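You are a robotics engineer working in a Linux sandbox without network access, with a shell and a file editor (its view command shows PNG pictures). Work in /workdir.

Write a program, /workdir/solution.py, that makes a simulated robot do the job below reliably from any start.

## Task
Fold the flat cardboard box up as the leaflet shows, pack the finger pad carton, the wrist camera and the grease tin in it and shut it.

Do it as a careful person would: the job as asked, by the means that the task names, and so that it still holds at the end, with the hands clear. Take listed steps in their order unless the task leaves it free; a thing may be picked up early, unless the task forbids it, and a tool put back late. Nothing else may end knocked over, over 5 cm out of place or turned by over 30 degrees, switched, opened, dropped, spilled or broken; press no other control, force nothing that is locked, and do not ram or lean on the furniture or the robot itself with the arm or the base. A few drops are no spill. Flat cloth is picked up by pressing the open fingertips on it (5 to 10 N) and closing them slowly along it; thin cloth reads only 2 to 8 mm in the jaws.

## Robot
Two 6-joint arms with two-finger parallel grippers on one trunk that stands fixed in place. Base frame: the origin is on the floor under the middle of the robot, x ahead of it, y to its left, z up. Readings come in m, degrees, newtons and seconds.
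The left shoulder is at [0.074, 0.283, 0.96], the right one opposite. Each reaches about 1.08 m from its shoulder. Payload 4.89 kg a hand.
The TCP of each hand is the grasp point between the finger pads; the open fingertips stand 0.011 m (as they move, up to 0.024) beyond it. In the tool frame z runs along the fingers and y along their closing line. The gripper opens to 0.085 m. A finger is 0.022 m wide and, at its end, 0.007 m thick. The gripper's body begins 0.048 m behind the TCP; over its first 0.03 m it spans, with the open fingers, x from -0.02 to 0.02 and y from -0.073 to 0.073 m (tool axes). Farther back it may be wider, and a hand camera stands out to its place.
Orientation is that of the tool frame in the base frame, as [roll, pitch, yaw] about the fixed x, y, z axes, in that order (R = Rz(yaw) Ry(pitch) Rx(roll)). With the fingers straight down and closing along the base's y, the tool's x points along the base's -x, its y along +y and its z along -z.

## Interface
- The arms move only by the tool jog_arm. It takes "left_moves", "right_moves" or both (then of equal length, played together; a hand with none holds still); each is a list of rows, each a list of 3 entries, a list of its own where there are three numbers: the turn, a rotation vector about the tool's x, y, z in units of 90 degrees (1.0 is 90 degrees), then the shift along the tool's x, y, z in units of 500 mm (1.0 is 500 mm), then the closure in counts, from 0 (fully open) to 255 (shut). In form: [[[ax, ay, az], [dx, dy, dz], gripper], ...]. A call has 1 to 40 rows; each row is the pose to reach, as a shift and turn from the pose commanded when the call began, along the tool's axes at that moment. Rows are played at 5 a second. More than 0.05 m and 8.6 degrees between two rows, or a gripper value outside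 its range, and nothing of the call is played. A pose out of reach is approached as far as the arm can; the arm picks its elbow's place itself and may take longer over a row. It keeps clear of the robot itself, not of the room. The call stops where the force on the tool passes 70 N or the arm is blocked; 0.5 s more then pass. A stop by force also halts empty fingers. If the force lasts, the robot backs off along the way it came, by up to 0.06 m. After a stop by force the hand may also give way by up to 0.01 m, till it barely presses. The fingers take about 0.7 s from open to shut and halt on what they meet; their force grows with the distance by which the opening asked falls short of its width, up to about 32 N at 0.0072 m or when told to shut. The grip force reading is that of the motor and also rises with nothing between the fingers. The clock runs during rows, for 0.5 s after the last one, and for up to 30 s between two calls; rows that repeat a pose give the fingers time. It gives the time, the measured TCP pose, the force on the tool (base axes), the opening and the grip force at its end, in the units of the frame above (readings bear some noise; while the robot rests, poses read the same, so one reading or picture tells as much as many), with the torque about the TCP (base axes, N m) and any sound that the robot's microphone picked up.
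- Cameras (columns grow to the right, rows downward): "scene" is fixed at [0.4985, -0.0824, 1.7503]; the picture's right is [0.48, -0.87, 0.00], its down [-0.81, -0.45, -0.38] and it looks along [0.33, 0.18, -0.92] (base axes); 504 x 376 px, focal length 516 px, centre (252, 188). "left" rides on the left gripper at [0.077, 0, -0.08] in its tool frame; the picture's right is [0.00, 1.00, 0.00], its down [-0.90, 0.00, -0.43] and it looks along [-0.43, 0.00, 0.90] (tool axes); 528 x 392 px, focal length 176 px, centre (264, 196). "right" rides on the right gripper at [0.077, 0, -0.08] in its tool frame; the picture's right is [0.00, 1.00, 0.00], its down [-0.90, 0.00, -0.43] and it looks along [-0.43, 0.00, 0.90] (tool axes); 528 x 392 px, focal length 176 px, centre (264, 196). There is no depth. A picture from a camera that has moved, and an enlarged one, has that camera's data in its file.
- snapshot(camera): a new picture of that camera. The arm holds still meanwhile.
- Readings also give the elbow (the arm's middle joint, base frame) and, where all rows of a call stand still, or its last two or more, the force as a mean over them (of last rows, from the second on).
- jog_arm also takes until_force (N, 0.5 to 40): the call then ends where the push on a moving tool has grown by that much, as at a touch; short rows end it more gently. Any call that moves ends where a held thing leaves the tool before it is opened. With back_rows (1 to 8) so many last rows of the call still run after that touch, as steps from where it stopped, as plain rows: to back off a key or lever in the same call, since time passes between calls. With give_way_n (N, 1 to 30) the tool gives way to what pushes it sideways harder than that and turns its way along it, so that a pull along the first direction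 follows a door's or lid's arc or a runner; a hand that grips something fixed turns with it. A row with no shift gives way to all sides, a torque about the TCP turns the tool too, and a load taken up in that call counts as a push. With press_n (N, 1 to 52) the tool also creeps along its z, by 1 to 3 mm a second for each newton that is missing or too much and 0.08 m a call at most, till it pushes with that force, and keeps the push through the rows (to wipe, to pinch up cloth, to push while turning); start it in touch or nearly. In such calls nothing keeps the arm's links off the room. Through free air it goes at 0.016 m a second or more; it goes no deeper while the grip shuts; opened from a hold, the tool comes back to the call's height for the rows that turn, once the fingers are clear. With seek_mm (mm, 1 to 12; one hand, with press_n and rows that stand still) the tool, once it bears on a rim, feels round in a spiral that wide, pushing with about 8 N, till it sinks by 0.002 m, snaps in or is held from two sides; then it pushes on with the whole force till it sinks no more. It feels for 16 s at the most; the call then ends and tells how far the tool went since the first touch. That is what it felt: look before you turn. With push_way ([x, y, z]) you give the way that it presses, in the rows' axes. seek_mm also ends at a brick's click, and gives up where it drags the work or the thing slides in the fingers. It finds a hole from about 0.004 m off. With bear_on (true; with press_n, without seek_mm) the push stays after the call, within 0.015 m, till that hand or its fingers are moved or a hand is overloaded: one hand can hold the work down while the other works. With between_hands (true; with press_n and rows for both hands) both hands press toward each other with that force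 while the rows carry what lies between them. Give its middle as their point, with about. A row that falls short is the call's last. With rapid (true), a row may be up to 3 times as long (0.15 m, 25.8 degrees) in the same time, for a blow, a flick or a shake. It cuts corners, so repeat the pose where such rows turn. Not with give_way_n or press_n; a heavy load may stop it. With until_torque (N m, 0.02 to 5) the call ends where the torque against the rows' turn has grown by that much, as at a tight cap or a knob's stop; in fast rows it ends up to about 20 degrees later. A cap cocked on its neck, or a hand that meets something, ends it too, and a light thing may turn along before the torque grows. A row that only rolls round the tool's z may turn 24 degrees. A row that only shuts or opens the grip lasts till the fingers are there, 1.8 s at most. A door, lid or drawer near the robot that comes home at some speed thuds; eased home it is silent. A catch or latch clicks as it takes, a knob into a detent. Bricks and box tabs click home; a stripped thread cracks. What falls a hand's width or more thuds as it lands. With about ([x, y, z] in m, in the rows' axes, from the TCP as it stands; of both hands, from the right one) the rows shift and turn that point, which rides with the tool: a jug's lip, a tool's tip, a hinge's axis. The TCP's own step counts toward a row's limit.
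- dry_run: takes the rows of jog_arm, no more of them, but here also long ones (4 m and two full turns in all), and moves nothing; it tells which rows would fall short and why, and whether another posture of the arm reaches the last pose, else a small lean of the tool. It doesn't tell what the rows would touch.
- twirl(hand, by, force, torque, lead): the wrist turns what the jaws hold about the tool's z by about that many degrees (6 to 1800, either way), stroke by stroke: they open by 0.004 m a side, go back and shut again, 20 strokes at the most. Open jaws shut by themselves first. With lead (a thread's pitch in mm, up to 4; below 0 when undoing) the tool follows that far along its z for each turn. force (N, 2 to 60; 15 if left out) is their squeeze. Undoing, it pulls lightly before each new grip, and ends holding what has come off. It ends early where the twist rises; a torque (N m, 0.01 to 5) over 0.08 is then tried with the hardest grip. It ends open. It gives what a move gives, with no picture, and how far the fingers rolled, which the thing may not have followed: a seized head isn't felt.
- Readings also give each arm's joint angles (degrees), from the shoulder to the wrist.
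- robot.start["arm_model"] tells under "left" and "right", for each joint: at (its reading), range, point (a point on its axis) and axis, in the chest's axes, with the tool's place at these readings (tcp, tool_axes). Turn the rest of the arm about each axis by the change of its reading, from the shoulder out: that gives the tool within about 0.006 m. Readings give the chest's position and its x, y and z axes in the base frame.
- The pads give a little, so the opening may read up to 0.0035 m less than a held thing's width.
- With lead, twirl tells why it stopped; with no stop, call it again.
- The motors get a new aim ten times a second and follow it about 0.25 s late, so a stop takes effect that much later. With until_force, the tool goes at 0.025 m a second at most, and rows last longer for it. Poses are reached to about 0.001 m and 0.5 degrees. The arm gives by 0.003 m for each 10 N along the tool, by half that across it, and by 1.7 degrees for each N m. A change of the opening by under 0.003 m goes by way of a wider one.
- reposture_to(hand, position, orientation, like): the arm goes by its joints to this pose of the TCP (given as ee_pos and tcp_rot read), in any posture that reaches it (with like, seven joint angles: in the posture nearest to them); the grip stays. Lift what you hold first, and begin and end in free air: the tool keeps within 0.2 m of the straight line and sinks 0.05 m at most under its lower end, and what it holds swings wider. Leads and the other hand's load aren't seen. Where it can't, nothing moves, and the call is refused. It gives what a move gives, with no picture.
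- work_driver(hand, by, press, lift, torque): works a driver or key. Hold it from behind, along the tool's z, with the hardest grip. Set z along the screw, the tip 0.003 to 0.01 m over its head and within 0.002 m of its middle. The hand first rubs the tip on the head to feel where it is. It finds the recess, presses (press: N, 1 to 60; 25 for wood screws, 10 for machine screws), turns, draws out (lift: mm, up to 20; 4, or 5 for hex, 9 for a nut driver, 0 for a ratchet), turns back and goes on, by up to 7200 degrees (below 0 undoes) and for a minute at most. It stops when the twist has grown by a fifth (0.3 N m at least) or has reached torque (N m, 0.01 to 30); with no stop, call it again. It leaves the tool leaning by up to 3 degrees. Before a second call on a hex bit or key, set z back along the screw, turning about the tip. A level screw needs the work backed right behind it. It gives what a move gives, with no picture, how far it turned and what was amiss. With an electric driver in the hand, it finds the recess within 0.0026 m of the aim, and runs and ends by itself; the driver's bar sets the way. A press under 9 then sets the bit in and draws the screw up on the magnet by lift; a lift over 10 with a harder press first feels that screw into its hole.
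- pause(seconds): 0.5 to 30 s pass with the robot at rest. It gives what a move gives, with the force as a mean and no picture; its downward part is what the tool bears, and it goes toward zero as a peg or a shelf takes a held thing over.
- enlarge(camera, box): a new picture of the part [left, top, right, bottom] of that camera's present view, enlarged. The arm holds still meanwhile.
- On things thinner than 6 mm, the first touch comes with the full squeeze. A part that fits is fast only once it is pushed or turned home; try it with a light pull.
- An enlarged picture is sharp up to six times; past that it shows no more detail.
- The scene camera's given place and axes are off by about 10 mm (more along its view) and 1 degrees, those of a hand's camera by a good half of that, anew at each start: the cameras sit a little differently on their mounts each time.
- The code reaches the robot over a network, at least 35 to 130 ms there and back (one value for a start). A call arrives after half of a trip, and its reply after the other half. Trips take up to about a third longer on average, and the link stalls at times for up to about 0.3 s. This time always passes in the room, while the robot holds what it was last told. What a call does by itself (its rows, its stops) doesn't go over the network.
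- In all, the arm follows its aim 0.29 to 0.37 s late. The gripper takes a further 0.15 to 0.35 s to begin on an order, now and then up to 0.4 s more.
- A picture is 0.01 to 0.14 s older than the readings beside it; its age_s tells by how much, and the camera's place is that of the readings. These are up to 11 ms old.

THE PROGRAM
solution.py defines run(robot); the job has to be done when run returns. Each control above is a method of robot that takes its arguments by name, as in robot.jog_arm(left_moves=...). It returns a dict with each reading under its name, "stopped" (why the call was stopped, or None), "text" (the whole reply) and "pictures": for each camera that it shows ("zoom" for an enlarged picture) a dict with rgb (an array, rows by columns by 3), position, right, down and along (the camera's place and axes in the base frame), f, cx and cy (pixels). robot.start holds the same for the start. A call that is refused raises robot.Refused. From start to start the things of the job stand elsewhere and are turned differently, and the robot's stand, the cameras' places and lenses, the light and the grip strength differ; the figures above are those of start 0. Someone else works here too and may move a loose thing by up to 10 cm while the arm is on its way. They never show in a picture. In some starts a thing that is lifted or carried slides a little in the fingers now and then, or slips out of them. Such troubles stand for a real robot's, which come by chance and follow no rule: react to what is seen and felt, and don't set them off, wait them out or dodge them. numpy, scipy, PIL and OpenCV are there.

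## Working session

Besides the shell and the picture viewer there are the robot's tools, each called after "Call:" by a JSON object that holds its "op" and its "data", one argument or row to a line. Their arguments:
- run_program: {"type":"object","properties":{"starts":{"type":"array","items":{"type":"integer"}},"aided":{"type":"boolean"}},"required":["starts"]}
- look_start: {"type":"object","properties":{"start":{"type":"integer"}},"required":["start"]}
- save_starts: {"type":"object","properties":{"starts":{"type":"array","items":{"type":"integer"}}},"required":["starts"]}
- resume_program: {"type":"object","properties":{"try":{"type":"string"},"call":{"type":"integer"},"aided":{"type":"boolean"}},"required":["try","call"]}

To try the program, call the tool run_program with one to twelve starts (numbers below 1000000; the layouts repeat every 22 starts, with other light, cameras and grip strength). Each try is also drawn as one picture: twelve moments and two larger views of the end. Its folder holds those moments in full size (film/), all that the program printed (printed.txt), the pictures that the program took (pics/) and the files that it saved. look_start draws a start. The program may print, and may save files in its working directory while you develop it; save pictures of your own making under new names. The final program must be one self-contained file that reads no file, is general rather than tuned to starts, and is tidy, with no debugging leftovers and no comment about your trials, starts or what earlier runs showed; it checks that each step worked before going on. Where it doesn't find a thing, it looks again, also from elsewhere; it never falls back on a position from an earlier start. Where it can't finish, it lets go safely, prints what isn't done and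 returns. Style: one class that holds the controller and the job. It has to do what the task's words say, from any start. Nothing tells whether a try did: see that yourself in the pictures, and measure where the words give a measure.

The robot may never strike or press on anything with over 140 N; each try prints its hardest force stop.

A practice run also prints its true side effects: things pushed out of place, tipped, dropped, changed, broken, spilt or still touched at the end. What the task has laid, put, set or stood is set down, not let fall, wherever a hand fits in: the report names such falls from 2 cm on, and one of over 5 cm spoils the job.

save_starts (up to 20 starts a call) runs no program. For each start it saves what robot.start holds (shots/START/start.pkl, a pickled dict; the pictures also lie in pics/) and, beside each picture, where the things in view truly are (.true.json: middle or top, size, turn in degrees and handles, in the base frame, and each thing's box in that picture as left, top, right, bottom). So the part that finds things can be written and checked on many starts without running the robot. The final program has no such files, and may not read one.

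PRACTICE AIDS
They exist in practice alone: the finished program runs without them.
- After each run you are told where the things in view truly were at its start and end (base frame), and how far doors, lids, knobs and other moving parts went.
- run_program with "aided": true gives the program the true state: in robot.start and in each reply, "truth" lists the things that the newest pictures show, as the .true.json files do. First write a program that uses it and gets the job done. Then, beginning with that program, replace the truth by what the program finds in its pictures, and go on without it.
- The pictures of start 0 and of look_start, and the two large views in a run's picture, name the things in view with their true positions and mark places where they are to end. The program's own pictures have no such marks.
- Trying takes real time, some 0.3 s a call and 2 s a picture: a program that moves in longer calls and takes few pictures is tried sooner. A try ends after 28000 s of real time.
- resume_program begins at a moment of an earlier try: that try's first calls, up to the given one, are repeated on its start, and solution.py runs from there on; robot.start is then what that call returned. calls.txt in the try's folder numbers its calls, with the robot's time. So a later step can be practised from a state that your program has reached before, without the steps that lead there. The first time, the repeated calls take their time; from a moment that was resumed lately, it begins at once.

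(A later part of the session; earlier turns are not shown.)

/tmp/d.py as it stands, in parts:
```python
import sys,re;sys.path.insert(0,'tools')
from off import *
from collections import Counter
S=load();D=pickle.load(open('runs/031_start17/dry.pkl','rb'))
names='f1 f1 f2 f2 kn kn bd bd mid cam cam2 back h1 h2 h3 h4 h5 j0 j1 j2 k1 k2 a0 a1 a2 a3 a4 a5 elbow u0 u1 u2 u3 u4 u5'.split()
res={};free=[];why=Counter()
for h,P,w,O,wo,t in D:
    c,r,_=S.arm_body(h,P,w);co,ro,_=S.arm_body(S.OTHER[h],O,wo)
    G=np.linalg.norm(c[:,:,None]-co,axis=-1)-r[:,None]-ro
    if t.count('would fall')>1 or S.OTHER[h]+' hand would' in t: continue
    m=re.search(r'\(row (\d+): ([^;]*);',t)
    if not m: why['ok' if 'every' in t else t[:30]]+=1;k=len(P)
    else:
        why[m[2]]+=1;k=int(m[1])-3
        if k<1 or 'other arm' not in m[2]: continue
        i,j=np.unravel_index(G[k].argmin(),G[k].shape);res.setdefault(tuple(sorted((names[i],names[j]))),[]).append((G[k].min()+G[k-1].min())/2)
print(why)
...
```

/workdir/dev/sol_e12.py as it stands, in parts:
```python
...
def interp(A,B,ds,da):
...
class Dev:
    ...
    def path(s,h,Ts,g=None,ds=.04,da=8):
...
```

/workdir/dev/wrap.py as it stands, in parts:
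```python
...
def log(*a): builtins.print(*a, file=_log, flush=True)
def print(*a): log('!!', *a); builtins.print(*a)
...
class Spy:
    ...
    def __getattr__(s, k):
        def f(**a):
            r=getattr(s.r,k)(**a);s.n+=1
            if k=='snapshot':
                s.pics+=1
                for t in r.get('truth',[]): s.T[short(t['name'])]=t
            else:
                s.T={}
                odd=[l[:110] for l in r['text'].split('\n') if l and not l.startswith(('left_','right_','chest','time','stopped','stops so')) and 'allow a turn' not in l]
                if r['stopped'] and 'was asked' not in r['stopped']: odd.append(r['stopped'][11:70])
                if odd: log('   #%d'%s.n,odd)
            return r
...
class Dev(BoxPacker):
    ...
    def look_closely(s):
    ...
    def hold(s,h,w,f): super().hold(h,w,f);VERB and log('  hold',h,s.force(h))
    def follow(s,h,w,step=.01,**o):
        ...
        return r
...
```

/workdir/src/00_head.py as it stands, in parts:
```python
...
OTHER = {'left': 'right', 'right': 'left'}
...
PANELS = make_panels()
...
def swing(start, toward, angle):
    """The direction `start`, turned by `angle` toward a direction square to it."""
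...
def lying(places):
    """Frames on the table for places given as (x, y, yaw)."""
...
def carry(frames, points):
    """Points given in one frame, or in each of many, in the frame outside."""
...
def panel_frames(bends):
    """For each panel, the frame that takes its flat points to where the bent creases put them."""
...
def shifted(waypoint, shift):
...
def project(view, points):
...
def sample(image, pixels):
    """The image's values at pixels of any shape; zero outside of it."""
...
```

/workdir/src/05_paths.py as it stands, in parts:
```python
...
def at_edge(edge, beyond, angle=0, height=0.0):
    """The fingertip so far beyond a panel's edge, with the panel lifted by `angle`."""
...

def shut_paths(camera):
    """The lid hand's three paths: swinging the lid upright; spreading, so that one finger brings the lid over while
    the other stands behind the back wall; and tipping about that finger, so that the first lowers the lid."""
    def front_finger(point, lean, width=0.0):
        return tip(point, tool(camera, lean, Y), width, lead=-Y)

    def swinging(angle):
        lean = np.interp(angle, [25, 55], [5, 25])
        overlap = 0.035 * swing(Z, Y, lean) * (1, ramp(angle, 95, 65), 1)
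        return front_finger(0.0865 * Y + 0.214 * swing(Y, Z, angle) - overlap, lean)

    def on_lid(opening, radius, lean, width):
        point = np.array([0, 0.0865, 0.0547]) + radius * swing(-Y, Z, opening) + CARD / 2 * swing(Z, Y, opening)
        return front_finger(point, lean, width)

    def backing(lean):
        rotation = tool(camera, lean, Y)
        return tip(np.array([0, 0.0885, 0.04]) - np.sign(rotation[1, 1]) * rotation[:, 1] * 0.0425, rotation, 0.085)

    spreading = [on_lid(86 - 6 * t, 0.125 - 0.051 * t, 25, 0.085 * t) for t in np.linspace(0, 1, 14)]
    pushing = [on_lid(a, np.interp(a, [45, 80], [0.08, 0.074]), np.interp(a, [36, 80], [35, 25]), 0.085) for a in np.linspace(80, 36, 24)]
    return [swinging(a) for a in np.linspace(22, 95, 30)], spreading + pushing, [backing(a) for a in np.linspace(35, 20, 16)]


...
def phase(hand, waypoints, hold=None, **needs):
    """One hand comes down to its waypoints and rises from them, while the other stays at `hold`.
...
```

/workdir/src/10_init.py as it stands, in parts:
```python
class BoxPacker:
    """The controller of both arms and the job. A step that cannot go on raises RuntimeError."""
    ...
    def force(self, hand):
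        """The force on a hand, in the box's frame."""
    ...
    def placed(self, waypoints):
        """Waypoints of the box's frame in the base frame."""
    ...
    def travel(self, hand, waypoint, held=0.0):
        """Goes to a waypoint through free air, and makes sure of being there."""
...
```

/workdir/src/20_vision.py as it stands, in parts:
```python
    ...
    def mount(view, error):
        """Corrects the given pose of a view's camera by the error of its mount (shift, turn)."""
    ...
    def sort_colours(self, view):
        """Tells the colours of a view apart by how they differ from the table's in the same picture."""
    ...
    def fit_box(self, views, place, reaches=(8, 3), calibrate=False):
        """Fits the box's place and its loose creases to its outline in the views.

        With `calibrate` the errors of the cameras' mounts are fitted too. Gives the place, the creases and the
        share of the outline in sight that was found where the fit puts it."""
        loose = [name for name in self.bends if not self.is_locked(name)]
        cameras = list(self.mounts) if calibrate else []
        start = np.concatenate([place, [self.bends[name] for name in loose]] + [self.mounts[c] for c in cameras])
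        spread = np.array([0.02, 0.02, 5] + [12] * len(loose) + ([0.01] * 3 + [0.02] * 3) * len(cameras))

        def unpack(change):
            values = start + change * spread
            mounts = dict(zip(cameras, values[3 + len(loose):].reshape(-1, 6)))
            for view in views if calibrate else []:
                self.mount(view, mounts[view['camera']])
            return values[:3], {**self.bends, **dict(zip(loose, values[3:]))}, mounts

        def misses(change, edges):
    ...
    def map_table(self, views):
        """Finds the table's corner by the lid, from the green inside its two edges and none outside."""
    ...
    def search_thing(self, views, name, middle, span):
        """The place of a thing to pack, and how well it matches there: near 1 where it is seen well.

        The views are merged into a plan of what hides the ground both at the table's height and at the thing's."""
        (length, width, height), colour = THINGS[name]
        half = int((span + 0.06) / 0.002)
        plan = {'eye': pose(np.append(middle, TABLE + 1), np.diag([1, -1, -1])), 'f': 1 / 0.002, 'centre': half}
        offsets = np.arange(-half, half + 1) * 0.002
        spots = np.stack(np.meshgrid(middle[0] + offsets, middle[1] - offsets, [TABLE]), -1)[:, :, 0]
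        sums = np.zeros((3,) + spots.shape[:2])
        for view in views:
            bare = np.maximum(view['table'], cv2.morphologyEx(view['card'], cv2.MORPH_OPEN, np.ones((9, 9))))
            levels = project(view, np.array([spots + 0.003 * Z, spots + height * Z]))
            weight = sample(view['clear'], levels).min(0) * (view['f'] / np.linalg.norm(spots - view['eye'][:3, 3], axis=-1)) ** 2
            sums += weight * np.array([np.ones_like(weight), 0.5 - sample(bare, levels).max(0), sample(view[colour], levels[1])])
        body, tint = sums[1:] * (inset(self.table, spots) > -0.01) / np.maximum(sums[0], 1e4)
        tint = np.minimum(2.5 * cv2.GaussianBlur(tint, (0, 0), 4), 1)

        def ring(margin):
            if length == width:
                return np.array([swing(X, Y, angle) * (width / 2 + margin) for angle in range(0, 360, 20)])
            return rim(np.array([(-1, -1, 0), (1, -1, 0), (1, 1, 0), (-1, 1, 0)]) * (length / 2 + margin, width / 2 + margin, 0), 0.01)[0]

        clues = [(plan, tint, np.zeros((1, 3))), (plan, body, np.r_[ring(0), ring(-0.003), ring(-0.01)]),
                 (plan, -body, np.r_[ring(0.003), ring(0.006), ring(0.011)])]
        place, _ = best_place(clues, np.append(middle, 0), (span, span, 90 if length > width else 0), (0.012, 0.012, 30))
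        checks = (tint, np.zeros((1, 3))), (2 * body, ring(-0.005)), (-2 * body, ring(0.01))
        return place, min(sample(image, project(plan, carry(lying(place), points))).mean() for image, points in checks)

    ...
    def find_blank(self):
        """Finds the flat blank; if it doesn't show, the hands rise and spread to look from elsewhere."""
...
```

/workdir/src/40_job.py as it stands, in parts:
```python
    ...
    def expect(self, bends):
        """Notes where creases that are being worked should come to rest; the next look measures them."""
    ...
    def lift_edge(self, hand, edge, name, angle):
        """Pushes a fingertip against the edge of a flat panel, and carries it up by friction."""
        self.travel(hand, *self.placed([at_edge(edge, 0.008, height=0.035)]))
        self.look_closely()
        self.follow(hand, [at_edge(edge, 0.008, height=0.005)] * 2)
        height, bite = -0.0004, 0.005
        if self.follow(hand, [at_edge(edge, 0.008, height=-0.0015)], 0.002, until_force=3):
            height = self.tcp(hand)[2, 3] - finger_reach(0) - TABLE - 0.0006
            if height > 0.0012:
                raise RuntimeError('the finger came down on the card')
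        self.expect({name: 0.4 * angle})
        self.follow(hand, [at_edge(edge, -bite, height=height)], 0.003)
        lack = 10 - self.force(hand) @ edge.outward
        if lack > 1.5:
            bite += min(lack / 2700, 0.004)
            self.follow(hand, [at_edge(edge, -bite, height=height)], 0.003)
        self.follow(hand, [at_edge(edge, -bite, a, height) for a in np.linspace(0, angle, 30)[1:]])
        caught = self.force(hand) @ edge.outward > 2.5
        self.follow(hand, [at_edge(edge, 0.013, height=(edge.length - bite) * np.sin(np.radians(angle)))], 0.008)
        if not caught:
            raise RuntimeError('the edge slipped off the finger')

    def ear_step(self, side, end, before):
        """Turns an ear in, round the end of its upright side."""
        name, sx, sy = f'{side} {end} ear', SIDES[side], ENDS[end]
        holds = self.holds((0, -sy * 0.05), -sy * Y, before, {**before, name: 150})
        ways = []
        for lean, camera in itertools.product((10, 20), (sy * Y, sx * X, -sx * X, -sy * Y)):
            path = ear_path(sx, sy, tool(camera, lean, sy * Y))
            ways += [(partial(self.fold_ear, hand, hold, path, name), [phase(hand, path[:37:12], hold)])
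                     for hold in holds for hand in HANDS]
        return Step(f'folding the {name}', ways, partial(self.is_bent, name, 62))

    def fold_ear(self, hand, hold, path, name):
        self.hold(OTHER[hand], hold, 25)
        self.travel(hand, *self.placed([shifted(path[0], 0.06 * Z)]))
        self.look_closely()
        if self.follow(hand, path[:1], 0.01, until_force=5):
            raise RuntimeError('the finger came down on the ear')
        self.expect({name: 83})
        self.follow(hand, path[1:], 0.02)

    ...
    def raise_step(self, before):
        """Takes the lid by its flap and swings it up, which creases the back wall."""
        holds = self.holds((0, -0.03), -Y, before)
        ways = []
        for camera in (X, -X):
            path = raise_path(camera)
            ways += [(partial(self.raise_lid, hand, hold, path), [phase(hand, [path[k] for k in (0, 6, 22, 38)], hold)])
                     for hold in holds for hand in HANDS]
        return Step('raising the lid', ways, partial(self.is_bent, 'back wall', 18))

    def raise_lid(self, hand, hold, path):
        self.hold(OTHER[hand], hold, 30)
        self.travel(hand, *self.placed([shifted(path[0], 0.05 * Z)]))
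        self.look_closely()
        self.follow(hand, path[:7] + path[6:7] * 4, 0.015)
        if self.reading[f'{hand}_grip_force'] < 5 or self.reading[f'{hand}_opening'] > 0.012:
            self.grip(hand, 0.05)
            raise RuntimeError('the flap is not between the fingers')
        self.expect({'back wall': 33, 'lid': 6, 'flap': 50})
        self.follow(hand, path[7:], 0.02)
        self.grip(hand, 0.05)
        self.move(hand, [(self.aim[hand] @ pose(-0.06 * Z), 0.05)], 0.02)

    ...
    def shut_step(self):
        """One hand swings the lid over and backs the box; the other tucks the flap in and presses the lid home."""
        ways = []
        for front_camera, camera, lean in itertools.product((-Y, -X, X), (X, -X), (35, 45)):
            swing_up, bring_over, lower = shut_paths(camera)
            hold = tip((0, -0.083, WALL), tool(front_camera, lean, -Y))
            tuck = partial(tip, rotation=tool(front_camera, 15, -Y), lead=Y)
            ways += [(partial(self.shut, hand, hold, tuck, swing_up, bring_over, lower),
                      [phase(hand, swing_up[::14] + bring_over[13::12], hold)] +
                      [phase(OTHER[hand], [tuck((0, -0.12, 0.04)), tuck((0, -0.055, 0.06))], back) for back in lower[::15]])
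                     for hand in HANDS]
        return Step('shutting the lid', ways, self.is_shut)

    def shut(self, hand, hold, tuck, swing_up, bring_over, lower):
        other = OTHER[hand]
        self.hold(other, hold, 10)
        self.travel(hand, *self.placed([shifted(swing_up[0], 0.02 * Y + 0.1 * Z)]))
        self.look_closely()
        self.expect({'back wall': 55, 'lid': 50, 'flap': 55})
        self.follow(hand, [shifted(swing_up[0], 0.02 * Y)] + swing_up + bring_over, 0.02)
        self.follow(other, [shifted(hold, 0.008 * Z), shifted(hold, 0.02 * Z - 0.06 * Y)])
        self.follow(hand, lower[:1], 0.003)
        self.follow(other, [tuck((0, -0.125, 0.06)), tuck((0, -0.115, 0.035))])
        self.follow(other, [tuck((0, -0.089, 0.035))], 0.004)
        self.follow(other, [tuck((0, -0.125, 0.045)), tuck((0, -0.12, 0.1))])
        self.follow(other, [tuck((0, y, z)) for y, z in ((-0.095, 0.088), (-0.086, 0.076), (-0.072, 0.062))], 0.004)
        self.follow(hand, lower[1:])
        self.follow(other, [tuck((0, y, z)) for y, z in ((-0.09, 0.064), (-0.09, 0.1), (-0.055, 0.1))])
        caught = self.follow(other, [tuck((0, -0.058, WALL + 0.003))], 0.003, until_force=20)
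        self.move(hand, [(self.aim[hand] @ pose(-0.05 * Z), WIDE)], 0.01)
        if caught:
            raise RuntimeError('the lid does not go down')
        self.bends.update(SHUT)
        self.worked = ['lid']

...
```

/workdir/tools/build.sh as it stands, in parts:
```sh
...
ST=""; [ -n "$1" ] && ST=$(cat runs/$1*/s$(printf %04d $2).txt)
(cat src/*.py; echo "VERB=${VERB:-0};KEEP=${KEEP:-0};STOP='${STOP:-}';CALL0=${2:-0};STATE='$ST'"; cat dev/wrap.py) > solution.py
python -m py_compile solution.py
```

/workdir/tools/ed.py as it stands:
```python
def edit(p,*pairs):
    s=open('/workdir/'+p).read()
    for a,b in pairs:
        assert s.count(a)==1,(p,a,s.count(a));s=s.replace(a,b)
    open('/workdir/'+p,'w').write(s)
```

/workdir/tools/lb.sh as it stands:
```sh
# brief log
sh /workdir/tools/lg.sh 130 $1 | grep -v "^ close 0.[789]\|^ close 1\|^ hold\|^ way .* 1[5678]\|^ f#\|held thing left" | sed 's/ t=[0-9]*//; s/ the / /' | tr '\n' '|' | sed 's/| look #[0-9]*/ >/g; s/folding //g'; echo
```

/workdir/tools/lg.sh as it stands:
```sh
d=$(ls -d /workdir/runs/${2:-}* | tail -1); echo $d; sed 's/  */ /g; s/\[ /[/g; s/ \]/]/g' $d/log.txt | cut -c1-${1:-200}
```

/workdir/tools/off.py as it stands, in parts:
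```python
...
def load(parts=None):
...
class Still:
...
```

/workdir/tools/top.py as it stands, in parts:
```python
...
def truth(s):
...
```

```bash
cd /workdir && cat tools/fake.py tools/fs.sh; ls runs/032_start13* | head -80; nproc; free -m
```

```text
"kinematic dry run of the whole job on a saved start: checks the planner"
import sys;sys.path.insert(0,'/workdir/tools')
from off import *
from scipy.spatial.transform import Rotation as Rot
S=load();np.set_printoptions(precision=3,suppress=True,linewidth=200)
class Fake(S.BoxPacker):
    def move(s,h,wps,step=.04,**o):
        last=s.aim[h];P=[]
        for f,w in wps: P+=S.glide(last,f,max(step,.02));last=f
        m,balls=s.margin(h,np.array(P),s.width[h]);g=S.gap(*balls,*s.body(S.OTHER[h])).min()
        s.worst=np.minimum(s.worst,[m.min(),g])
        s.aim[h],s.width[h]=wps[-1];s.astray=[h]+[o for o in s.astray if o!=h];r=s.reading=dict(s.reading)
        r[h+'_ee_pos']=last[:3,3];r[h+'_tcp_rot']=Rot.from_matrix(last[:3,:3]).as_euler('xyz',degrees=True);r[h+'_opening']=wps[-1][1];r[h+'_grip_force']=20
        s.heard+='click click';s.n+=1
        return o.get('until_force') in(2,4)
    def force(s,h): return s.push
    def lift_edge(s,h,e,n,a): s.push=10*e.outward;super().lift_edge(h,e,n,a)
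    def fold_ear(s,h,o,p,n): super().fold_ear(h,o,p,n);s.bends[n.split()[0]+' side']=72
    def rate(s,w,p):
        r=super().rate(w,p);s.rated=r[0][0] if len(p) else 0;return r
    def look(s,changed=()):
        for h in s.astray: s.lift_clear(h)
        for h in s.astray*2:
            if h in s.astray and s.stand_back(h): s.astray.remove(h)
        if s.astray: s.log.append('NOSTAND%s'%s.astray)
        s.map_room()
    def look_closely(s): pass
    def check_held(s,*a): pass
    def plan_drag(s,n):
        r=super().plan_drag(n);s.log.append('(%s %d %s)'%(r[0][0],np.degrees(np.arccos(-r[1][0][2,2])),(r[2]*1e3).round()));return r
    def set_down(s,h,n,f): super().set_down(h,n,f);g=f@np.linalg.inv(s.cp.grasp);s.things[n]=np.array([*g[:2,3],np.degrees(np.arctan2(g[1,0],g[0,0]))])
    def photograph(s,c): return None if s.room is not None else super().photograph(c)
    def search_thing(s,v,n,m,span):
        if v[0] is not None: return super().search_thing(v,n,m,span)
        return (s.things[n].copy() if s.things[n] is not None else np.append(m,0)),1
    def survey(s):
        f='/tmp/sv%d.pkl'%s.start_n
        if not os.path.exists(f): s.map_all(s.find_blank());pickle.dump({k:getattr(s,k) for k in('place','things','table','easel','clutter')},open(f,'wb'))
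        s.__dict__.update(pickle.load(open(f,'rb')))
        for n,p in s.things.items():
            if p is None: t=truth(s.start_n)[n];p=s.things[n]=np.array([*t['centre'][:2],t['yaw']])
            s.clutter[np.linalg.norm(S.GRID[...,:2]-p[:2],axis=-1)<S.THINGS[n][0][0]/2+.025]=0
        s.map_room();s.look()
    def slide(s,h,w,t): s.log.append('[slide %s %s]'%(h[0],((t[-1]-t[0])*[100,100,1]).round().astype(int)));super().slide(h,w,t)
    def plan_carry(s,n):
        r=s.cp=super().plan_carry(n)
        if r is None: s.log.append('DRAG');return r
        s.log.append('(%s %d %d %s)'%(r[0][0],np.degrees(np.arccos(-r.grasp[2,2])),r.span*1e3,(r.drop[:2,3]*1e3).round().astype(int)));return r
    def make_room(s,steps):
        a=super().make_room(steps);s.log.append(''.join(w[0] for w in steps[0][0].split() if w!='the')+':'+a.args[0][0]+'%d'%(s.rated*1e3));return a
    def travel(s,h,w,held=0.):
        if s.route(h,s.aim[h],w[0],max(w[1],s.width[h],held)) is None:
            s.k=getattr(s,'k',0)+1;pickle.dump(({k:v for k,v in s.__dict__.items() if k not in('robot','views','reading')},{k:v for k,v in s.reading.items() if k!='pictures'},h,w,held),open('/tmp/fk_%d_%d.pkl'%(s.start_n,s.k),'wb'))
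        super().travel(h,w,held)
    def attempt(s,steps):
        s.worst=np.ones(2)
        if s.tries[steps[0].name]>3: raise RuntimeError('x: enough')
        super().attempt(steps)
        if s.worst[0]<-.004 or s.worst[1]<-.004: s.log.append('!%s'%(s.worst*1e3).round())
if __name__=='__main__':
  for n in map(int,sys.argv[1:]):
    r=Still(n);r.Refused=KeyboardInterrupt;b=Fake(r);b.log=[];b.start_n=n;b.n=0;b.worst=np.ones(2);t=time.time()
    S.print=lambda m:b.log.append('<'+m.split(': ')[1][:40]+'>') if 'is folded' not in m else None
    b.run();print(n,' '.join(b.log),b.n,'%ds'%(time.time()-t),flush=True)
cat /tmp/o1 /tmp/o2 | sed 's/  */ /g; s/\[ /[/g; s/:[lrfwg]1[78]//g; s/ffs fnfe fffe fnbe ffbe sns sfs/../; s/rfw fnw ffw ff rl/../'
calls.txt
film
film.png
log.txt
pics
printed.txt
s0026.txt
s0068.txt
s0093.txt
s0114.txt
s0135.txt
s0156.txt
s0177.txt
s0196.txt
s0217.txt
s0236.txt
s0255.txt
s0278.txt
s0299.txt
s0318.txt
s0356.txt
s0381.txt
s0407.txt
s0432.txt
s0484.txt
s0507.txt
s0530.txt
s0557.txt
s0575.txt
s0596.txt
solution.py
v0003_cal.pkl
v0008_look.pkl
v0026_cal.pkl
v0043_look.pkl
v0068_look.pkl
v0093_look.pkl
v0114_look.pkl
v0135_look.pkl
v0156_look.pkl
v0177_look.pkl
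v0196_look.pkl
v0217_look.pkl
v0236_look.pkl
v0255_look.pkl
v0278_look.pkl
v0299_look.pkl
v0318_look.pkl
v0356_look.pkl
v0381_look.pkl
v0407_look.pkl
v0432_look.pkl
v0447_look.pkl
v0462_look.pkl
v0484_look.pkl
v0507_look.pkl
v0530_look.pkl
v0557_look.pkl
v0575_look.pkl
v0596_look.pkl
v0624_look.pkl
2
               total        used        free      shared  buff/cache   available
Mem:            3987         363        3391          13         455        3623
Swap:              0           0           0
```

```bash
cd /workdir && sh tools/lb.sh 032_start13; echo; sh tools/lb.sh 032_start0; cat tools/off.py
```

```text
/workdir/runs/032_start13 > 0.78 [4. 0.8 0.5] |survey 0.98 [503.3 -334. 12.5] {'finger pad carton': True, 'wrist camera': True, 'grease tin': False}|near side #26| slide left [-40. 140. 8.] > 0.99 [0.3 -0.1 0.1] | way left 11 > 0.97 [0.1 -0.2 0.1] nfe=-33(-32) ns=82(83) nbe=-33(-32) |far side #68 > 0.96 [0.6 -0.3 0.] fbe=-25(-25) |near front ear #93 > 0.97 [0.6 -0.3 0.] nfe=84(91) |far front ear #114 > 0.99 [0.7 -0.2 0.2] |near back ear #135 > 0.98 [0.7 -0.1 0.2] ns=72(71) nbe=82(69) |far back ear #156 > 0.98 [0.5 -0.2 0.1] fbe=83(82) |squaring near side #177 > 0.98 [0.7 -0.3 0.1] ns=82(81) |near back ear #196 > 0.98 [0.6 -0.3 0.1] ns=72(72) nbe=86(74) |squaring near side #217 > 0.98 [0.5 0.3 0.5] ns=82(82) |squaring far side #236 > 0.99 [0.5 0.1 0.2] |rolling front wall #255|!! rolling front wall: the edge slipped off the finger > 0.98 [0.9 -0.4 0.2] iw=33(34) |near back ear #278 > 0.98 [0.9 -0.2 0.1] ns=72(72) nbe=88(74) |squaring near side #299 > 0.98 [0.8 -0.2 0.1] ns=82(82) |rolling front wall #318| #347 ['heard: click, click'] > 0.99 [0.7 0.8 0.1] wt=79(90) nfe=90(90) fw=90(90) iw=100(90) ns=89(90) |near wing #356 > 0.99 [0.5 1. 0.1] nw=90(90) |far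 wing #381 > 0.98 [0.4 1.1 0.1] fw=90(90) |flap #407 > 0.98 [0.5 1. 0.1] flap=56(60) |raising lid #432| slide left [-40. 60. -8.] > 0.98 [0.6 1.3 0.] | slide left [-20. 20. 0.] > 0.95 [0. 1.2 0.1] | way left 7 > 0.97 [0.6 1. 0.2] flap=46(48) lid=13(14) bw=22(21) |packing finger pad carton #484| carry right lean 0 span 70 [-48. 28.] [-2.7 2.8 181.] > 0.96 [0.6 0.9 0.2] |packing wrist camera #507| carry right lean 0 span 30 [48. 44.] [1. -0.5 -174.1] > 0.96 [0.6 1. 0.1] fbe=80(82) |packing grease tin #530| carry right lean 0 span 46 [48. -28.] None > 0.95 [0.6 1.1 0.2] |shutting lid #557| #568 ['stops so far: 1, hardest at 70 N', 'stopped in row 8 (right hand): the force on the tool passed its limit at 70 N (the|!! shutting lid: stopped in row 8 (right hand): the force on the tool passed its limit at 70 N (the readings are from after th| #569 ['stops so far: 1, hardest at 70 N']| #570 ['stops so far: 1, hardest at 70 N']| #571 ['stops so far: 1, hardest at 70 N']| #572 ['stops so far: 1, hardest at 70 N'] > 0.96 [0.5 1.2 0.3] bw=12(9) |raising lid #575| way left -7| #576 ['stops so far: 1, hardest at 70 N']| #577 ['stops so far: 1, hardest at 70 N']| #578 ['stops so far: 1, hardest at 70 N']| #579 ['stops so far: 1, hardest at 70 N']| #580 ['stops so far: 1, hardest at 70 N']| #581 ['stops so far: 1, hardest at 70 N']| #582 ['stops so far: 1, hardest at 70 N']| #583 ['stops so far: 1, hardest at 70 N']| close 0.69 [2. 1.7 0.5] moved [1.4 0.7 0.2]| #586 ['stops so far: 1, hardest at 70 N']| #587 ['stops so far: 1, hardest at 70 N']| #588 ['stops so far: 1, hardest at 70 N']| #589 ['stops so far: 1, hardest at 70 N']| #590 ['stops so far: 1, hardest at 70 N']| #591 ['stops so far: 1, hardest at 70 N']| #592 ['stops so far: 1, hardest at 70 N']| #593 ['stops so far: 1, hardest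 at 70 N'] > 0.95 [0.5 0.9 0.1] bw=32(31) fbe=83(82) |shutting lid #596| #597 ['stops so far: 1, hardest at 70 N']| #598 ['stops so far: 1, hardest at 70 N']| #599 ['stops so far: 1, hardest at 70 N']| #600 ['stops so far: 1, hardest at 70 N']| #601 ['stops so far: 1, hardest at 70 N']| #602 ['stops so far: 1, hardest at 70 N']| #603 ['stops so far: 1, hardest at 70 N']| #604 ['stops so far: 1, hardest at 70 N']| #607 ['stops so far: 1, hardest at 70 N']| #608 ['stops so far: 1, hardest at 70 N']| #609 ['stops so far: 1, hardest at 70 N']| #610 ['stops so far: 1, hardest at 70 N']| #611 ['stops so far: 1, hardest at 70 N']| #612 ['stops so far: 1, hardest at 70 N']| #613 ['stops so far: 1, hardest at 70 N']| #614 ['stops so far: 1, hardest at 70 N']| #615 ['stops so far: 1, hardest at 70 N']| #616 ['stops so far: 1, hardest at 70 N']| #617 ['stops so far: 1, hardest at 70 N']| #618 ['stops so far: 1, hardest at 70 N']| #619 ['stops so far: 1, hardest at 70 N']| #620 ['stops so far: 1, hardest at 70 N']| #621 ['stops so far: 1, hardest at 70 N'] > 0.97 [0.7 1. -0.] wt=78(90) iw=101(90) flap=87(90) lid=93(90) bw=88(89) nbe=90(66) fbe=90(82) fs=89(90) |!! The box is folded, packed and shut.|end calls 624 pics 160 time 1431 real 2486 cpu 234 mem 474|

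/workdir/runs/032_start0 > 0.68 [2.7 -1.7 0.1] |survey 0.99 [761.5 126.5 29.5] {'finger pad carton': True, 'wrist camera': True, 'grease tin': False}|near side #26 > 0.99 [-0.2 -0.7 -0.] nfe=-34(-34) ns=82(82) nbe=-34(-34) |far side #51| slide left [-80. 0. 8.] > 0.99 [-0.4 -0.5 0.] nbe=-31(-30)  > 0.99 [-0.4 -0.7 -0.] fbe=-32(-32) |near front ear #91 > 0.99 [-0.4 -0.6 -0.1] nfe=85(78) |far front ear #112| slide left [-20. 20. 0.] > 0.98 [-0.6 -0.5 -0.] | way left 10 > 0.98 [-0.3 -0.7 0.1] |near back ear #147 > 0.99 [-0.4 -0.5 0.1] nbe=83(78) ns=72(72) |far back ear #168 > 0.99 [-0.3 -0.8 -0.] fbe=82(82) |squaring near side #189 > 0.96 [-0.8 -0.6 -0.1] ns=82(83) |squaring far side #208 > 0.97 [-0.6 -0.6 -0.] |rolling front wall #227| #265 ['heard: click, click'] > 0.98 [-0.3 -0.7 -0.] nfe=90(90) ns=89(90) wt=80(90) iw=100(90) fw=90(90) |near wing #274 > 0.99 [-0.3 -0.3 -0.] nw=87(88) |far wing #299 > 0.98 [-0.6 -0.4 -0.] fw=90(90) |flap #324| close 0.69 [0.1 0.3 -0.1] moved [0.3 0.7 -0.1] > 0.98 [-0.8 -0.6 0.] flap=57(58) |raising lid #349 > 0.98 [-0.6 -0.6 0.1] flap=46(47) lid=12(13) bw=23(22) |packing finger pad carton #371| carry left lean 23 span 44 [-40. 43.3] [-1.8 -0.6 -180.] > 0.99 [-0.6 -0.5 -0.1] |packing wrist camera #394| drag > 0.98 [-0.7 -0.5 -0.1] |packing wrist camera #406| carry right lean 0 span 30 [32. 52.] [-0.1 1.9 -1.2] > 0.98 [-0.7 -0.6 0.] fbe=80(82) |packing grease tin #429| carry right lean 0 span 46 [48. -28.] None > 0.98 [-0.7 -0.6 0.1] |shutting lid #456 > 0.96 [-0.4 -0.6 0.1] wt=78(90) nbe=90(74) lid=93(92) bw=88(88) flap=87(90) iw=101(90) fbe=90(82) ffe=90(90) fs=89(90) |!! The box is folded, packed and shut.|end calls 484 pics 123 time 1109 real 1931 cpu 180 mem 512|
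import os,sys,pickle,time,glob,json,numpy as np,cv2
sys.path.insert(0,'/workdir/tools')
from top import truth
def load(parts=None):
    src=''.join(open(f).read() for f in sorted(glob.glob('/workdir/src/*.py')) if parts is None or f.split('/')[-1][:2] in parts)
    open('/tmp/solmod%d.py'%os.getpid(),'w').write(src);sys.path.insert(0,'/tmp');return __import__('solmod%d'%os.getpid())
class Still:
    def __init__(s,n): s.start=pickle.load(open(f'/workdir/shots/{n}/start.pkl','rb'))
    def snapshot(s,camera): return s.start
def true_place(T):
    T={k.replace('flat cardboard box','').strip() or 'box':v for k,v in T.items()}
    P={'left side':(-.0915,0),'right side':(.0915,0),'back wall':(0,.0865),'front wall':(0,-.0865)}
    a=[(0,0)];b=[T['box']['centre'][:2]]
    for k,v in P.items():
        if k in T: a.append(v);b.append(T[k]['pivot'][:2])
    flat=lambda *n:all(k in T and abs(T[k]['now'])<1.5 for k in n)
    if flat('back wall','lid flap','lid'): a.append((0,.3025));b.append(T['lid flap']['pivot'][:2])
    if flat('back wall','lid'):
        for k,x in(('left lid wing',-.087),('right lid wing',.087)):
            if k in T: a.append((x,.2211));b.append(T[k]['pivot'][:2])
    a=np.array(a)@[1,1j];b=np.array(b)@[1,1j];r=((b-b.mean())*np.conj(a-a.mean())).sum()
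    r=r/abs(r) if len(a)>1 else np.exp(1j*np.radians(T['box']['yaw']));c=b.mean()-r*a.mean()
    return np.array([c.real,c.imag,np.degrees(np.angle(r))])
```

```bash
cd /workdir && for r in 13 0 4; do awk '/^rolling/{f=1} /^folding the near wing/{f=0} f' runs/032_start$r/log.txt | grep -v "stops so" | cut -c1-110 | sed 's/  */ /g' | head -24; echo; done; grep -A12 "^#\?26[5-9]\|^ *26[5-9] " runs/032_start13/calls.txt | head -0; sed -n '262,272p' runs/032_start13/calls.txt | cut -c1-200
```

```text
rolling the front wall #255 t=610
 way right 18
 hold left [-1.1 3.9 36.6]
 close 0.84 [0.2 0.3 0.1] moved [-0.4 0.2 0.1]
 f#269 r [ 0.7 -208.6 0.4] [ 0.2 -19.2 0.1] 
!! rolling the front wall: the edge slipped off the finger
 look #278 0.98 [ 0.9 -0.4 0.2] iw=33(34) 
folding the near back ear #278 t=656
 way left 18
 hold right [-4.1 3.7 25.3]
 close 0.86 [-0.1 0.6 0.5] moved [-0.8 0.5 0.2]
 look #299 0.98 [ 0.9 -0.2 0.1] ns=72(72) nbe=88(74) 
squaring the near side #299 t=703
 way right 18
 hold left [-2.2 2. 29.7]
 close 0.86 [ 0.5 -0.2 0.1] moved [ 0.2 -0.1 -0. ]
 look #318 0.98 [ 0.8 -0.2 0.1] ns=82(82) 
rolling the front wall #318 t=741
 way right 18
 hold left [-2.5 3.4 34.1]
 close 0.82 [ 1. -0.8 -0. ] moved [ 0.7 -0.7 -0.2]
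 f#331 r [-49.6 -71.1 39.3] [ 2. 9.4 12.7] 
 f#332 r [-49.7 -69.3 33.7] [-0.2 1.6 19.8] 
 f#333 r [-49.5 -71.4 28.4] [ 0.5 8.2 17. ] 

rolling the front wall #227 t=547
 way right 18
 hold left [-4.5 1.3 34.4]
 close 0.89 [-0.2 0. -0. ] moved [ 0.2 0.8 -0.2]
 f#241 r [ 0.4 -208.3 -0.1] [ -2.3 -14.5 3.3] 
 f#242 r [ 0.3 -168.5 47. ] [ 0.7 -3.9 1.8] 
 close 0.83 [-0.3 0.3 -0.2] moved [-0.1 1. 0.1]
 f#250 r [-49.7 -70.5 37. ] [-0.9 7.5 11.3] 
 f#251 r [-49.6 -69.8 32.2] [-0.6 -1. 15.2] 
 f#252 r [-49.6 -73.3 32.3] [-2.7 -0.3 26. ] 
 f#253 r [-48.9 -78. 26.9] [-0.2 0.8 19.7] 
 #254 ['stopped in row 3 (right hand): the held thing left the tool; the commanded pose is now the']
 #265 ['heard: click, click']
 look #274 0.98 [-0.3 -0.7 -0. ] nfe=90(90) ns=89(90) wt=80(90) iw=100(90) fw=90(90) 

rolling the front wall #220 t=537
 way right 11
 hold left [-1.6 1.8 35.9]
 close 0.74 [1.5 1. 0.1] moved [-0.8 0.4 0.1]
 f#234 r [ -0.3 -209.3 0.1] [ 0.9 -16.5 0.4] 
 f#235 r [ -0.1 -169.3 49.8] [-1.2 -6.3 7.8] 
 close 0.81 [ 1.8 1.5 -0.1] moved [-0.6 1.2 -0.3]
 f#243 r [-48.7 -71.8 37.4] [ 0.4 1.6 11. ] 
 f#244 r [-48.7 -72.6 34.6] [-3.6 -4.5 19.3] 
 f#245 r [-48.4 -74.9 27.1] [ 0.9 -3.5 11.2] 
 f#246 r [-48.6 -79.1 23.7] [ 3.4 -4.4 11.1] 
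 f#247 r [-48.8 -81.7 21.1] [-0. -3.7 6.9] 
 f#248 r [-49. -84.6 20.1] [ 1.1 -5.3 3.2] 
 f#249 r [-49.2 -81.9 20.6] [1.3 3. 0.3] 
 #257 ['heard: click, click']
 look #266 0.99 [1.2 0.8 0. ] ns=89(90) nfe=90(90) wt=80(90) iw=99(90) fw=90(90) 

262 628.5 s jog_arm
263 630.2 s jog_arm
264 631.1 s jog_arm
265 631.2 s snapshot
266 631.3 s snapshot
267 633.9 s jog_arm
268 635.6 s jog_arm
269 637.3 s jog_arm
270 643.9 s jog_arm
271 646.0 s jog_arm
272 647.4 s jog_arm
```

```bash
cd /workdir && cat > tools/vt.py <<'E'
"thing search on dumped views: vt.py run vfile"
import sys;sys.path.insert(0,'tools')
from off import *
import base64,zlib
S=load();np.set_printoptions(precision=2,suppress=True,linewidth=200)
def views(f):
    d=pickle.load(open(f,'rb'));b=S.BoxPacker(Still(0));b.place=d['place'];b.bends=d['bends'];b.mounts=d['mounts'];b.table=d['table'];vs=[]
    for v in d['views']:
        v=dict(v);rgb=v['rgb']=np.float32(v['raw']);v['clear']=np.float32(v['clear'])
        red,green,blue=np.moveaxis(np.log(rgb+4),-1,0);v['hues']=np.stack([(red-blue)/2,green-(red+blue)/2,green])
        b.mount(v,b.mounts[v['camera']]);b.sort_colours(v);vs.append(v)
    return b,vs,d
if __name__=='__main__':
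  for f in sys.argv[1:]:
    b,vs,d=views(f);n0=int(f.split('start')[1].split('/')[0].split('_')[0]);T=truth(n0%22)
    for n in S.THINGS:
        p,q=b.search_thing(vs,n,S.carry(S.lying(b.place),[(0,-.35,0)])[0,:2],.4);t=T[n]
        print(f[-25:],n,(p[:2]-t['centre'][:2])*1e3,'%.2f'%q)
E
python tools/vt.py runs/032_start13/v0026_cal.pkl runs/032_start0/v0026_cal.pkl runs/032_start4/v002*_cal.pkl runs/032_start13/v0008_look.pkl
```

```text
032_start13/v0026_cal.pkl finger pad carton [2. 1.] 0.78
032_start13/v0026_cal.pkl wrist camera [2.  1.5] 0.72
032_start13/v0026_cal.pkl grease tin [0.5 0.5] 0.36
/032_start0/v0026_cal.pkl finger pad carton [-1.9  -0.79] 0.98
/032_start0/v0026_cal.pkl wrist camera [0.85 2.46] 0.85
/032_start0/v0026_cal.pkl grease tin [1.35 0.71] 0.36Traceback (most recent call last):
  File "/workdir/tools/vt.py", line 15, in <module>
    b,vs,d=views(f);n0=int(f.split('start')[1].split('/')[0].split('_')[0]);T=truth(n0%22)
           ~~~~~^^^
  File "/workdir/tools/vt.py", line 7, in views
    d=pickle.load(open(f,'rb'));b=S.BoxPacker(Still(0));b.place=d['place'];b.bends=d['bends'];b.mounts=d['mounts'];b.table=d['table'];vs=[]
                  ~~~~^^^^^^^^
FileNotFoundError: [Errno 2] No such file or directory: 'runs/032_start4/v002*_cal.pkl'
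```

```bash
cd /workdir && cat > /tmp/t1.py <<'E'
import sys;sys.path.insert(0,'tools')
from vt import *
ims=[]
for f in ['runs/032_start13/v0026_cal.pkl','runs/032_start0/v0026_cal.pkl']:
    b,vs,d=views(f);n0=int(f.split('start')[1].split('/')[0]);t=truth(n0)['grease tin'];c=np.array([*t['centre'][:2],.759])
    row=[]
    for v in vs:
        p=S.project(v,c);h,w=v['clear'].shape
        if 20<p[0]<w-20 and 20<p[1]<h-20:
            x,y=np.int32(p);r=cv2.resize(v['raw'][y-20:y+20,x-20:x+20],(120,120),interpolation=0)
            bl=cv2.resize(v['blue'][y-20:y+20,x-20:x+20],(120,120),interpolation=0)*255
            tb=cv2.resize(v['table'][y-20:y+20,x-20:x+20],(120,120),interpolation=0)*255
            row.append(np.vstack([r,np.dstack([tb*0,tb*.5,bl]).astype('u1')]))
    while len(row)<11: row.append(row[0]*0)
    ims.append(np.hstack(row[:11]))
cv2.imwrite('/tmp/a.png',np.vstack(ims)[...,::-1])
E
python /tmp/t1.py
```

```text
(no output)
```

View /tmp/a.png

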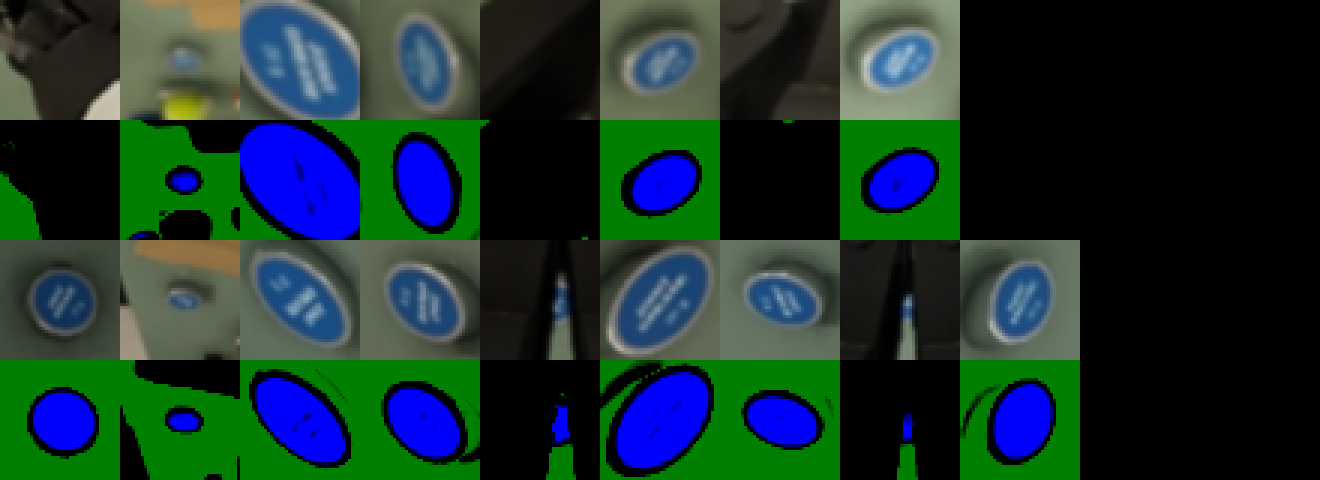

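```bash
cd /workdir && cat > /tmp/e.py <<'E'
import sys;sys.path.insert(0,'tools')
from ed import edit
edit('src/20_vision.py',
("""        The views are merged into a plan of what hides the ground both at the table's height and at the thing's.\"\"\"""",
"""        The views are merged into a plan of what hides the ground both at the table's height and at the thing's.
        The round tin mirrors the ground in its side, so it is told by the label on its top alone.\"\"\""""),
("""            sums += weight * np.array([np.ones_like(weight), 0.5 - sample(bare, levels).max(0), sample(view[colour], levels[1])])
""","""            coloured = sample(view[colour], levels[1])
            solid = coloured if length == width else 1 - sample(bare, levels).max(0)
            sums += weight * np.array([np.ones_like(weight), solid - 0.5, coloured])
"""),
("swing(X, Y, angle) * (width / 2 + margin) for","swing(X, Y, angle) * (width / 2 - 0.002 + margin) for"),
("""        spread = np.array([0.02, 0.02, 5] + [12] * len(loose) + ([0.01] * 3 + [0.02] * 3) * len(cameras))
""","""        spread = np.array([0.02, 0.02, 5] + [12 if name in self.worked else 1.5 for name in loose]
                          + ([0.01] * 3 + [0.02] * 3) * len(cameras))
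"""))
edit('src/40_job.py',
("""        self.follow(hand, [at_edge(edge, -bite, a, height) for a in np.linspace(0, angle, 30)[1:]])
        caught = self.force(hand) @ edge.outward > 2.5
        self.follow(hand, [at_edge(edge, 0.013, height=(edge.length - bite) * np.sin(np.radians(angle)))], 0.008)
""","""        arc = [at_edge(edge, -bite, a, height) for a in range(2, angle + 1, 2)]
        self.follow(hand, arc[:28])
        caught = self.force(hand) @ edge.outward > 2.5
        self.follow(hand, arc[28:] + [at_edge(edge, 0.013, height=(edge.length - bite) * np.sin(np.radians(angle)))], 0.008)
"""),
("partial(self.is_bent, name, 62))","partial(self.is_bent, name, 52))"),
("        self.expect({name: 83})\n","        side = PANELS[name][0]\n        self.expect({side: self.bends[side], name: 83})\n"),
("partial(self.is_bent, 'back wall', 18))","lambda: self.lid_angle() > 20)"),
("self.expect({'back wall': 33, 'lid': 6, 'flap': 50})","self.expect({'back wall': 24, 'lid': 12, 'flap': 48})"),
("""    def raise_lid(self""","""    def lid_angle(self):
        \"\"\"How far the lid's end stands raised, seen from the foot of the back wall.\"\"\"
        _, y, z = carry(panel_frames(self.bends)['lid'], [PANELS['flap'][1]])[0] - PANELS['back wall'][1]
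        return np.degrees(np.arctan2(z, y))

    def raise_lid(self"""),
("""        for front_camera, camera, lean in itertools.product((-Y, -X, X), (X, -X), (35, 45)):
            swing_up, bring_over, lower = shut_paths(camera)
""","""        for first_lean, front_camera, camera, lean in itertools.product((25, 16), (-Y, -X, X), (X, -X), (35, 45)):
            swinging, bring_over, lower = shut_paths(camera, first_lean)
"""),
("""hand, hold, tuck, swing_up, bring_over, lower),
                      [phase(hand, swing_up[::14] + bring_over[13::12], hold)] +""","""hand, hold, tuck, swinging, bring_over, lower),
                      [phase(hand, [swinging(angle) for angle in (28, 55, 95)] + bring_over[13::12], hold)] +"""),
("""    def shut(self, hand, hold, tuck, swing_up, bring_over, lower):
        other = OTHER[hand]
        self.hold(other, hold, 10)
        self.travel(hand, *self.placed([shifted(swing_up[0], 0.02 * Y + 0.1 * Z)]))
        self.look_closely()
        self.expect({'back wall': 55, 'lid': 50, 'flap': 55})
        self.follow(hand, [shifted(swing_up[0], 0.02 * Y)] + swing_up + bring_over, 0.02)
""","""    def shut(self, hand, hold, tuck, swinging, bring_over, lower):
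        other, first = OTHER[hand], min(self.lid_angle() - 1, 93)
        behind = shifted(swinging(first), 0.022 * Y - 0.008 * Z)
        self.hold(other, hold, 10)
        self.travel(hand, *self.placed([shifted(behind, 0.09 * Z)]))
        self.look_closely()
        self.expect({'back wall': 55, 'lid': 50, 'flap': 55})
        if self.follow(hand, [behind], 0.02, until_force=5):
            raise RuntimeError('the hand came down on the lid')
        self.follow(hand, [swinging(angle) for angle in np.arange(first, 96, 2.5)] + bring_over, 0.02)
"""))
edit('src/05_paths.py',
("""def shut_paths(camera):
    \"\"\"The lid hand's three paths: swinging the lid upright; spreading,""","""def shut_paths(camera, first_lean):
    \"\"\"The lid hand's three paths: swinging the lid upright (by its angle); spreading,"""),
("lean = np.interp(angle, [25, 55], [5, 25])\n        overlap = 0.035 *","lean = np.interp(angle, [30, 55], [first_lean, 25])\n        overlap = 0.03 *"),
("return [swinging(a) for a in np.linspace(22, 95, 30)], spreading","return swinging, spreading"))
edit('dev/wrap.py',("('left_','right_','chest','time','stopped','stops so')) and 'allow a turn' not in l]","('left_','right_','chest','time','stopped')) and 'allow a turn' not in l and 'stops so far' not in l]"))
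E
python /tmp/e.py; python tools/vt.py runs/032_start13/v0026_cal.pkl runs/032_start0/v0026_cal.pkl runs/032_start13/v0008_look.pkl runs/032_start13/v0507_look.pkl  runs/032_start0/v0406_look.pkl | grep tin; python tools/v.py 0 1 2 3 4 5 6 7 8 9 10 11 12 13 14 15 16 17 18 19
```

```text
032_start13/v0026_cal.pkl grease tin [-0.25 -0.25] 0.94
/032_start0/v0026_cal.pkl grease tin [0.6  0.71] 0.98
32_start13/v0008_look.pkl grease tin [5. 2.] 0.85
32_start13/v0507_look.pkl grease tin [0.08 0.65] 0.90
032_start0/v0406_look.pkl grease tin [1.47 0.89] 0.97
0 [ 3.2 -1.2  0.1] 0.99  [0 0 0] 1.00 [3 3 1] 0.81 [  3   0 -25] 1.00
1 [-0.7  0.2 -0.1] 0.98  [-3  2  0] 0.97 [-1  3  0] 0.71 [-1  1 20] 0.95
2 [ 2.1  5.1 -0.2] 1.00  [-2  9 -2] 0.69 [-2  5 -3] 0.99 [  1   6 -28] 0.99
3 [ 2.8  1.3 -0.2] 0.98  [1 1 0] 0.97 [-1  4 -1] 0.78 [0 2 8] 0.83
4 [3.1 6.9 0.5] 0.99  [ 0 10  2] 0.91 [ 4 12  2] 0.51 [ 2  9 68] 0.97
5 [4.8 1.9 0.3] 0.99  [ 4  4 -1] 0.97 [4 2 4] 0.82 [5 4 0] 0.97
6 [1.9 4.1 0.4] 0.98  [2 5 1] 0.99 [6 8 1] 0.70 [ 3  7 46] 0.99
7 [-3.6 -2.  -0.1] 0.98  [-6 -2  2] 0.98 [-3  0 -2] 0.75 [-4 -2 38] 1.00
8 [1.1 5.9 0.3] 1.00  [ 0 10  0] 0.97 [5 7 0] 0.56 [  2  10 -60] 0.99
9 [-0.5  5.5 -0. ] 1.00  [-4  8  0] 1.00 [-1  7 -2] 0.47 [ -1   6 -36] 0.98
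10 [ 2.4 -2.1 -0.1] 1.00  [ 0 -2  1] 0.98 [-1  5  2] 0.52 [ 2 -2  0] 0.98
11 [1.2 4.  0.2] 0.99  [ 1  7 -3] 1.00 [0 7 2] 0.84 [ 0  5 26] 0.99
12 [0.1 1.7 0.3] 0.96  [0 4 2] 1.00 [3 5 4] 0.78 [ 0  4 10] 0.93
13 [3.1 0.9 0.4] 0.99  [6 2 5] 0.84 [3 4 2] 0.93 [ 4  2 16] 0.96
14 [ 1.3  6.4 -0. ] 1.00  [-3  7  0] 0.99 [-1  8  1] 0.98 [ 1  8 50] 0.92
15 [3.8 7.5 0.1] 1.00  [ 1 10  1] 0.98 [3 8 0] 0.83 [  3   9 -75] 0.98
16 [-1.4  2.2  0.1] 1.00  [-6  5 -4] 0.92 [-2  6  1] 0.56 [-3  2 60] 0.97
17 [ 0.6 -2.8 -0. ] 1.00  [ 0  0 -3] 0.94 [ 2 -1 -1] 0.59 [-1 -3 43] 0.99
18 [ 5.3  6.3 -0.3] 0.99  [1 8 1] 0.99 [ 4  9 -1] 0.54 [3 6 5] 0.96
19 [ 0.3 -1.6 -0.1] 0.99  [ 3 -3  2] 0.68 [ 1 -2 -1] 0.93 [ 1  0 36] 0.99
```

```bash
cd /workdir && cat > /tmp/t2.py <<'E'
import sys;sys.path.insert(0,'tools')
from off import *
import builtins
S=load();np.set_printoptions(precision=2,suppress=True,linewidth=200);ims=[]
last=[]
def mymin(*a,**k):
    if len(a)==1 and hasattr(a[0],'__next__'):
        l=list(a[0]);last[:]=l;return builtins.min(l)
    return builtins.min(*a,**k)
S.min=mymin
for s in [4,8,9,10,16,17,18,2]:
    b=S.BoxPacker(Still(s));T=truth(s);vs=b.find_blank();b.map_table(vs)
    for v in vs:b.sort_colours(v)
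    t=T['wrist camera'];c=np.array([*t['centre'][:2],.755])
    p,q=b.search_thing(vs,'wrist camera',c[:2],.1);print(s,np.array(last))
    col=[]
    for v in (vs[0],vs[2]):
        p=S.project(v,c);h,w=v['clear'].shape
        x,y=np.int32(np.clip(p,20,[w-21,h-21]));f=lambda a:cv2.resize(a[y-20:y+20,x-20:x+20],(120,120),interpolation=0)
        col+=[f(v['rgb']).astype('u1'),np.dstack([f(v['black'])*255,f(v['table'])*128,f(v['clear'])*60]).astype('u1')]
    ims.append(np.vstack(col))
cv2.imwrite('/tmp/a.png',np.hstack(ims)[...,::-1])
E
python /tmp/t2.py
```

```text
4 [1.  0.5 1. ]
8 [1.   0.55 1.  ]
9 [1.   0.48 1.  ]
10 [1.   0.51 1.  ]
16 [1.   0.57 1.  ]
17 [1.   0.63 1.  ]
18 [1.   0.51 1.  ]
2 [1.   0.99 1.  ]
```

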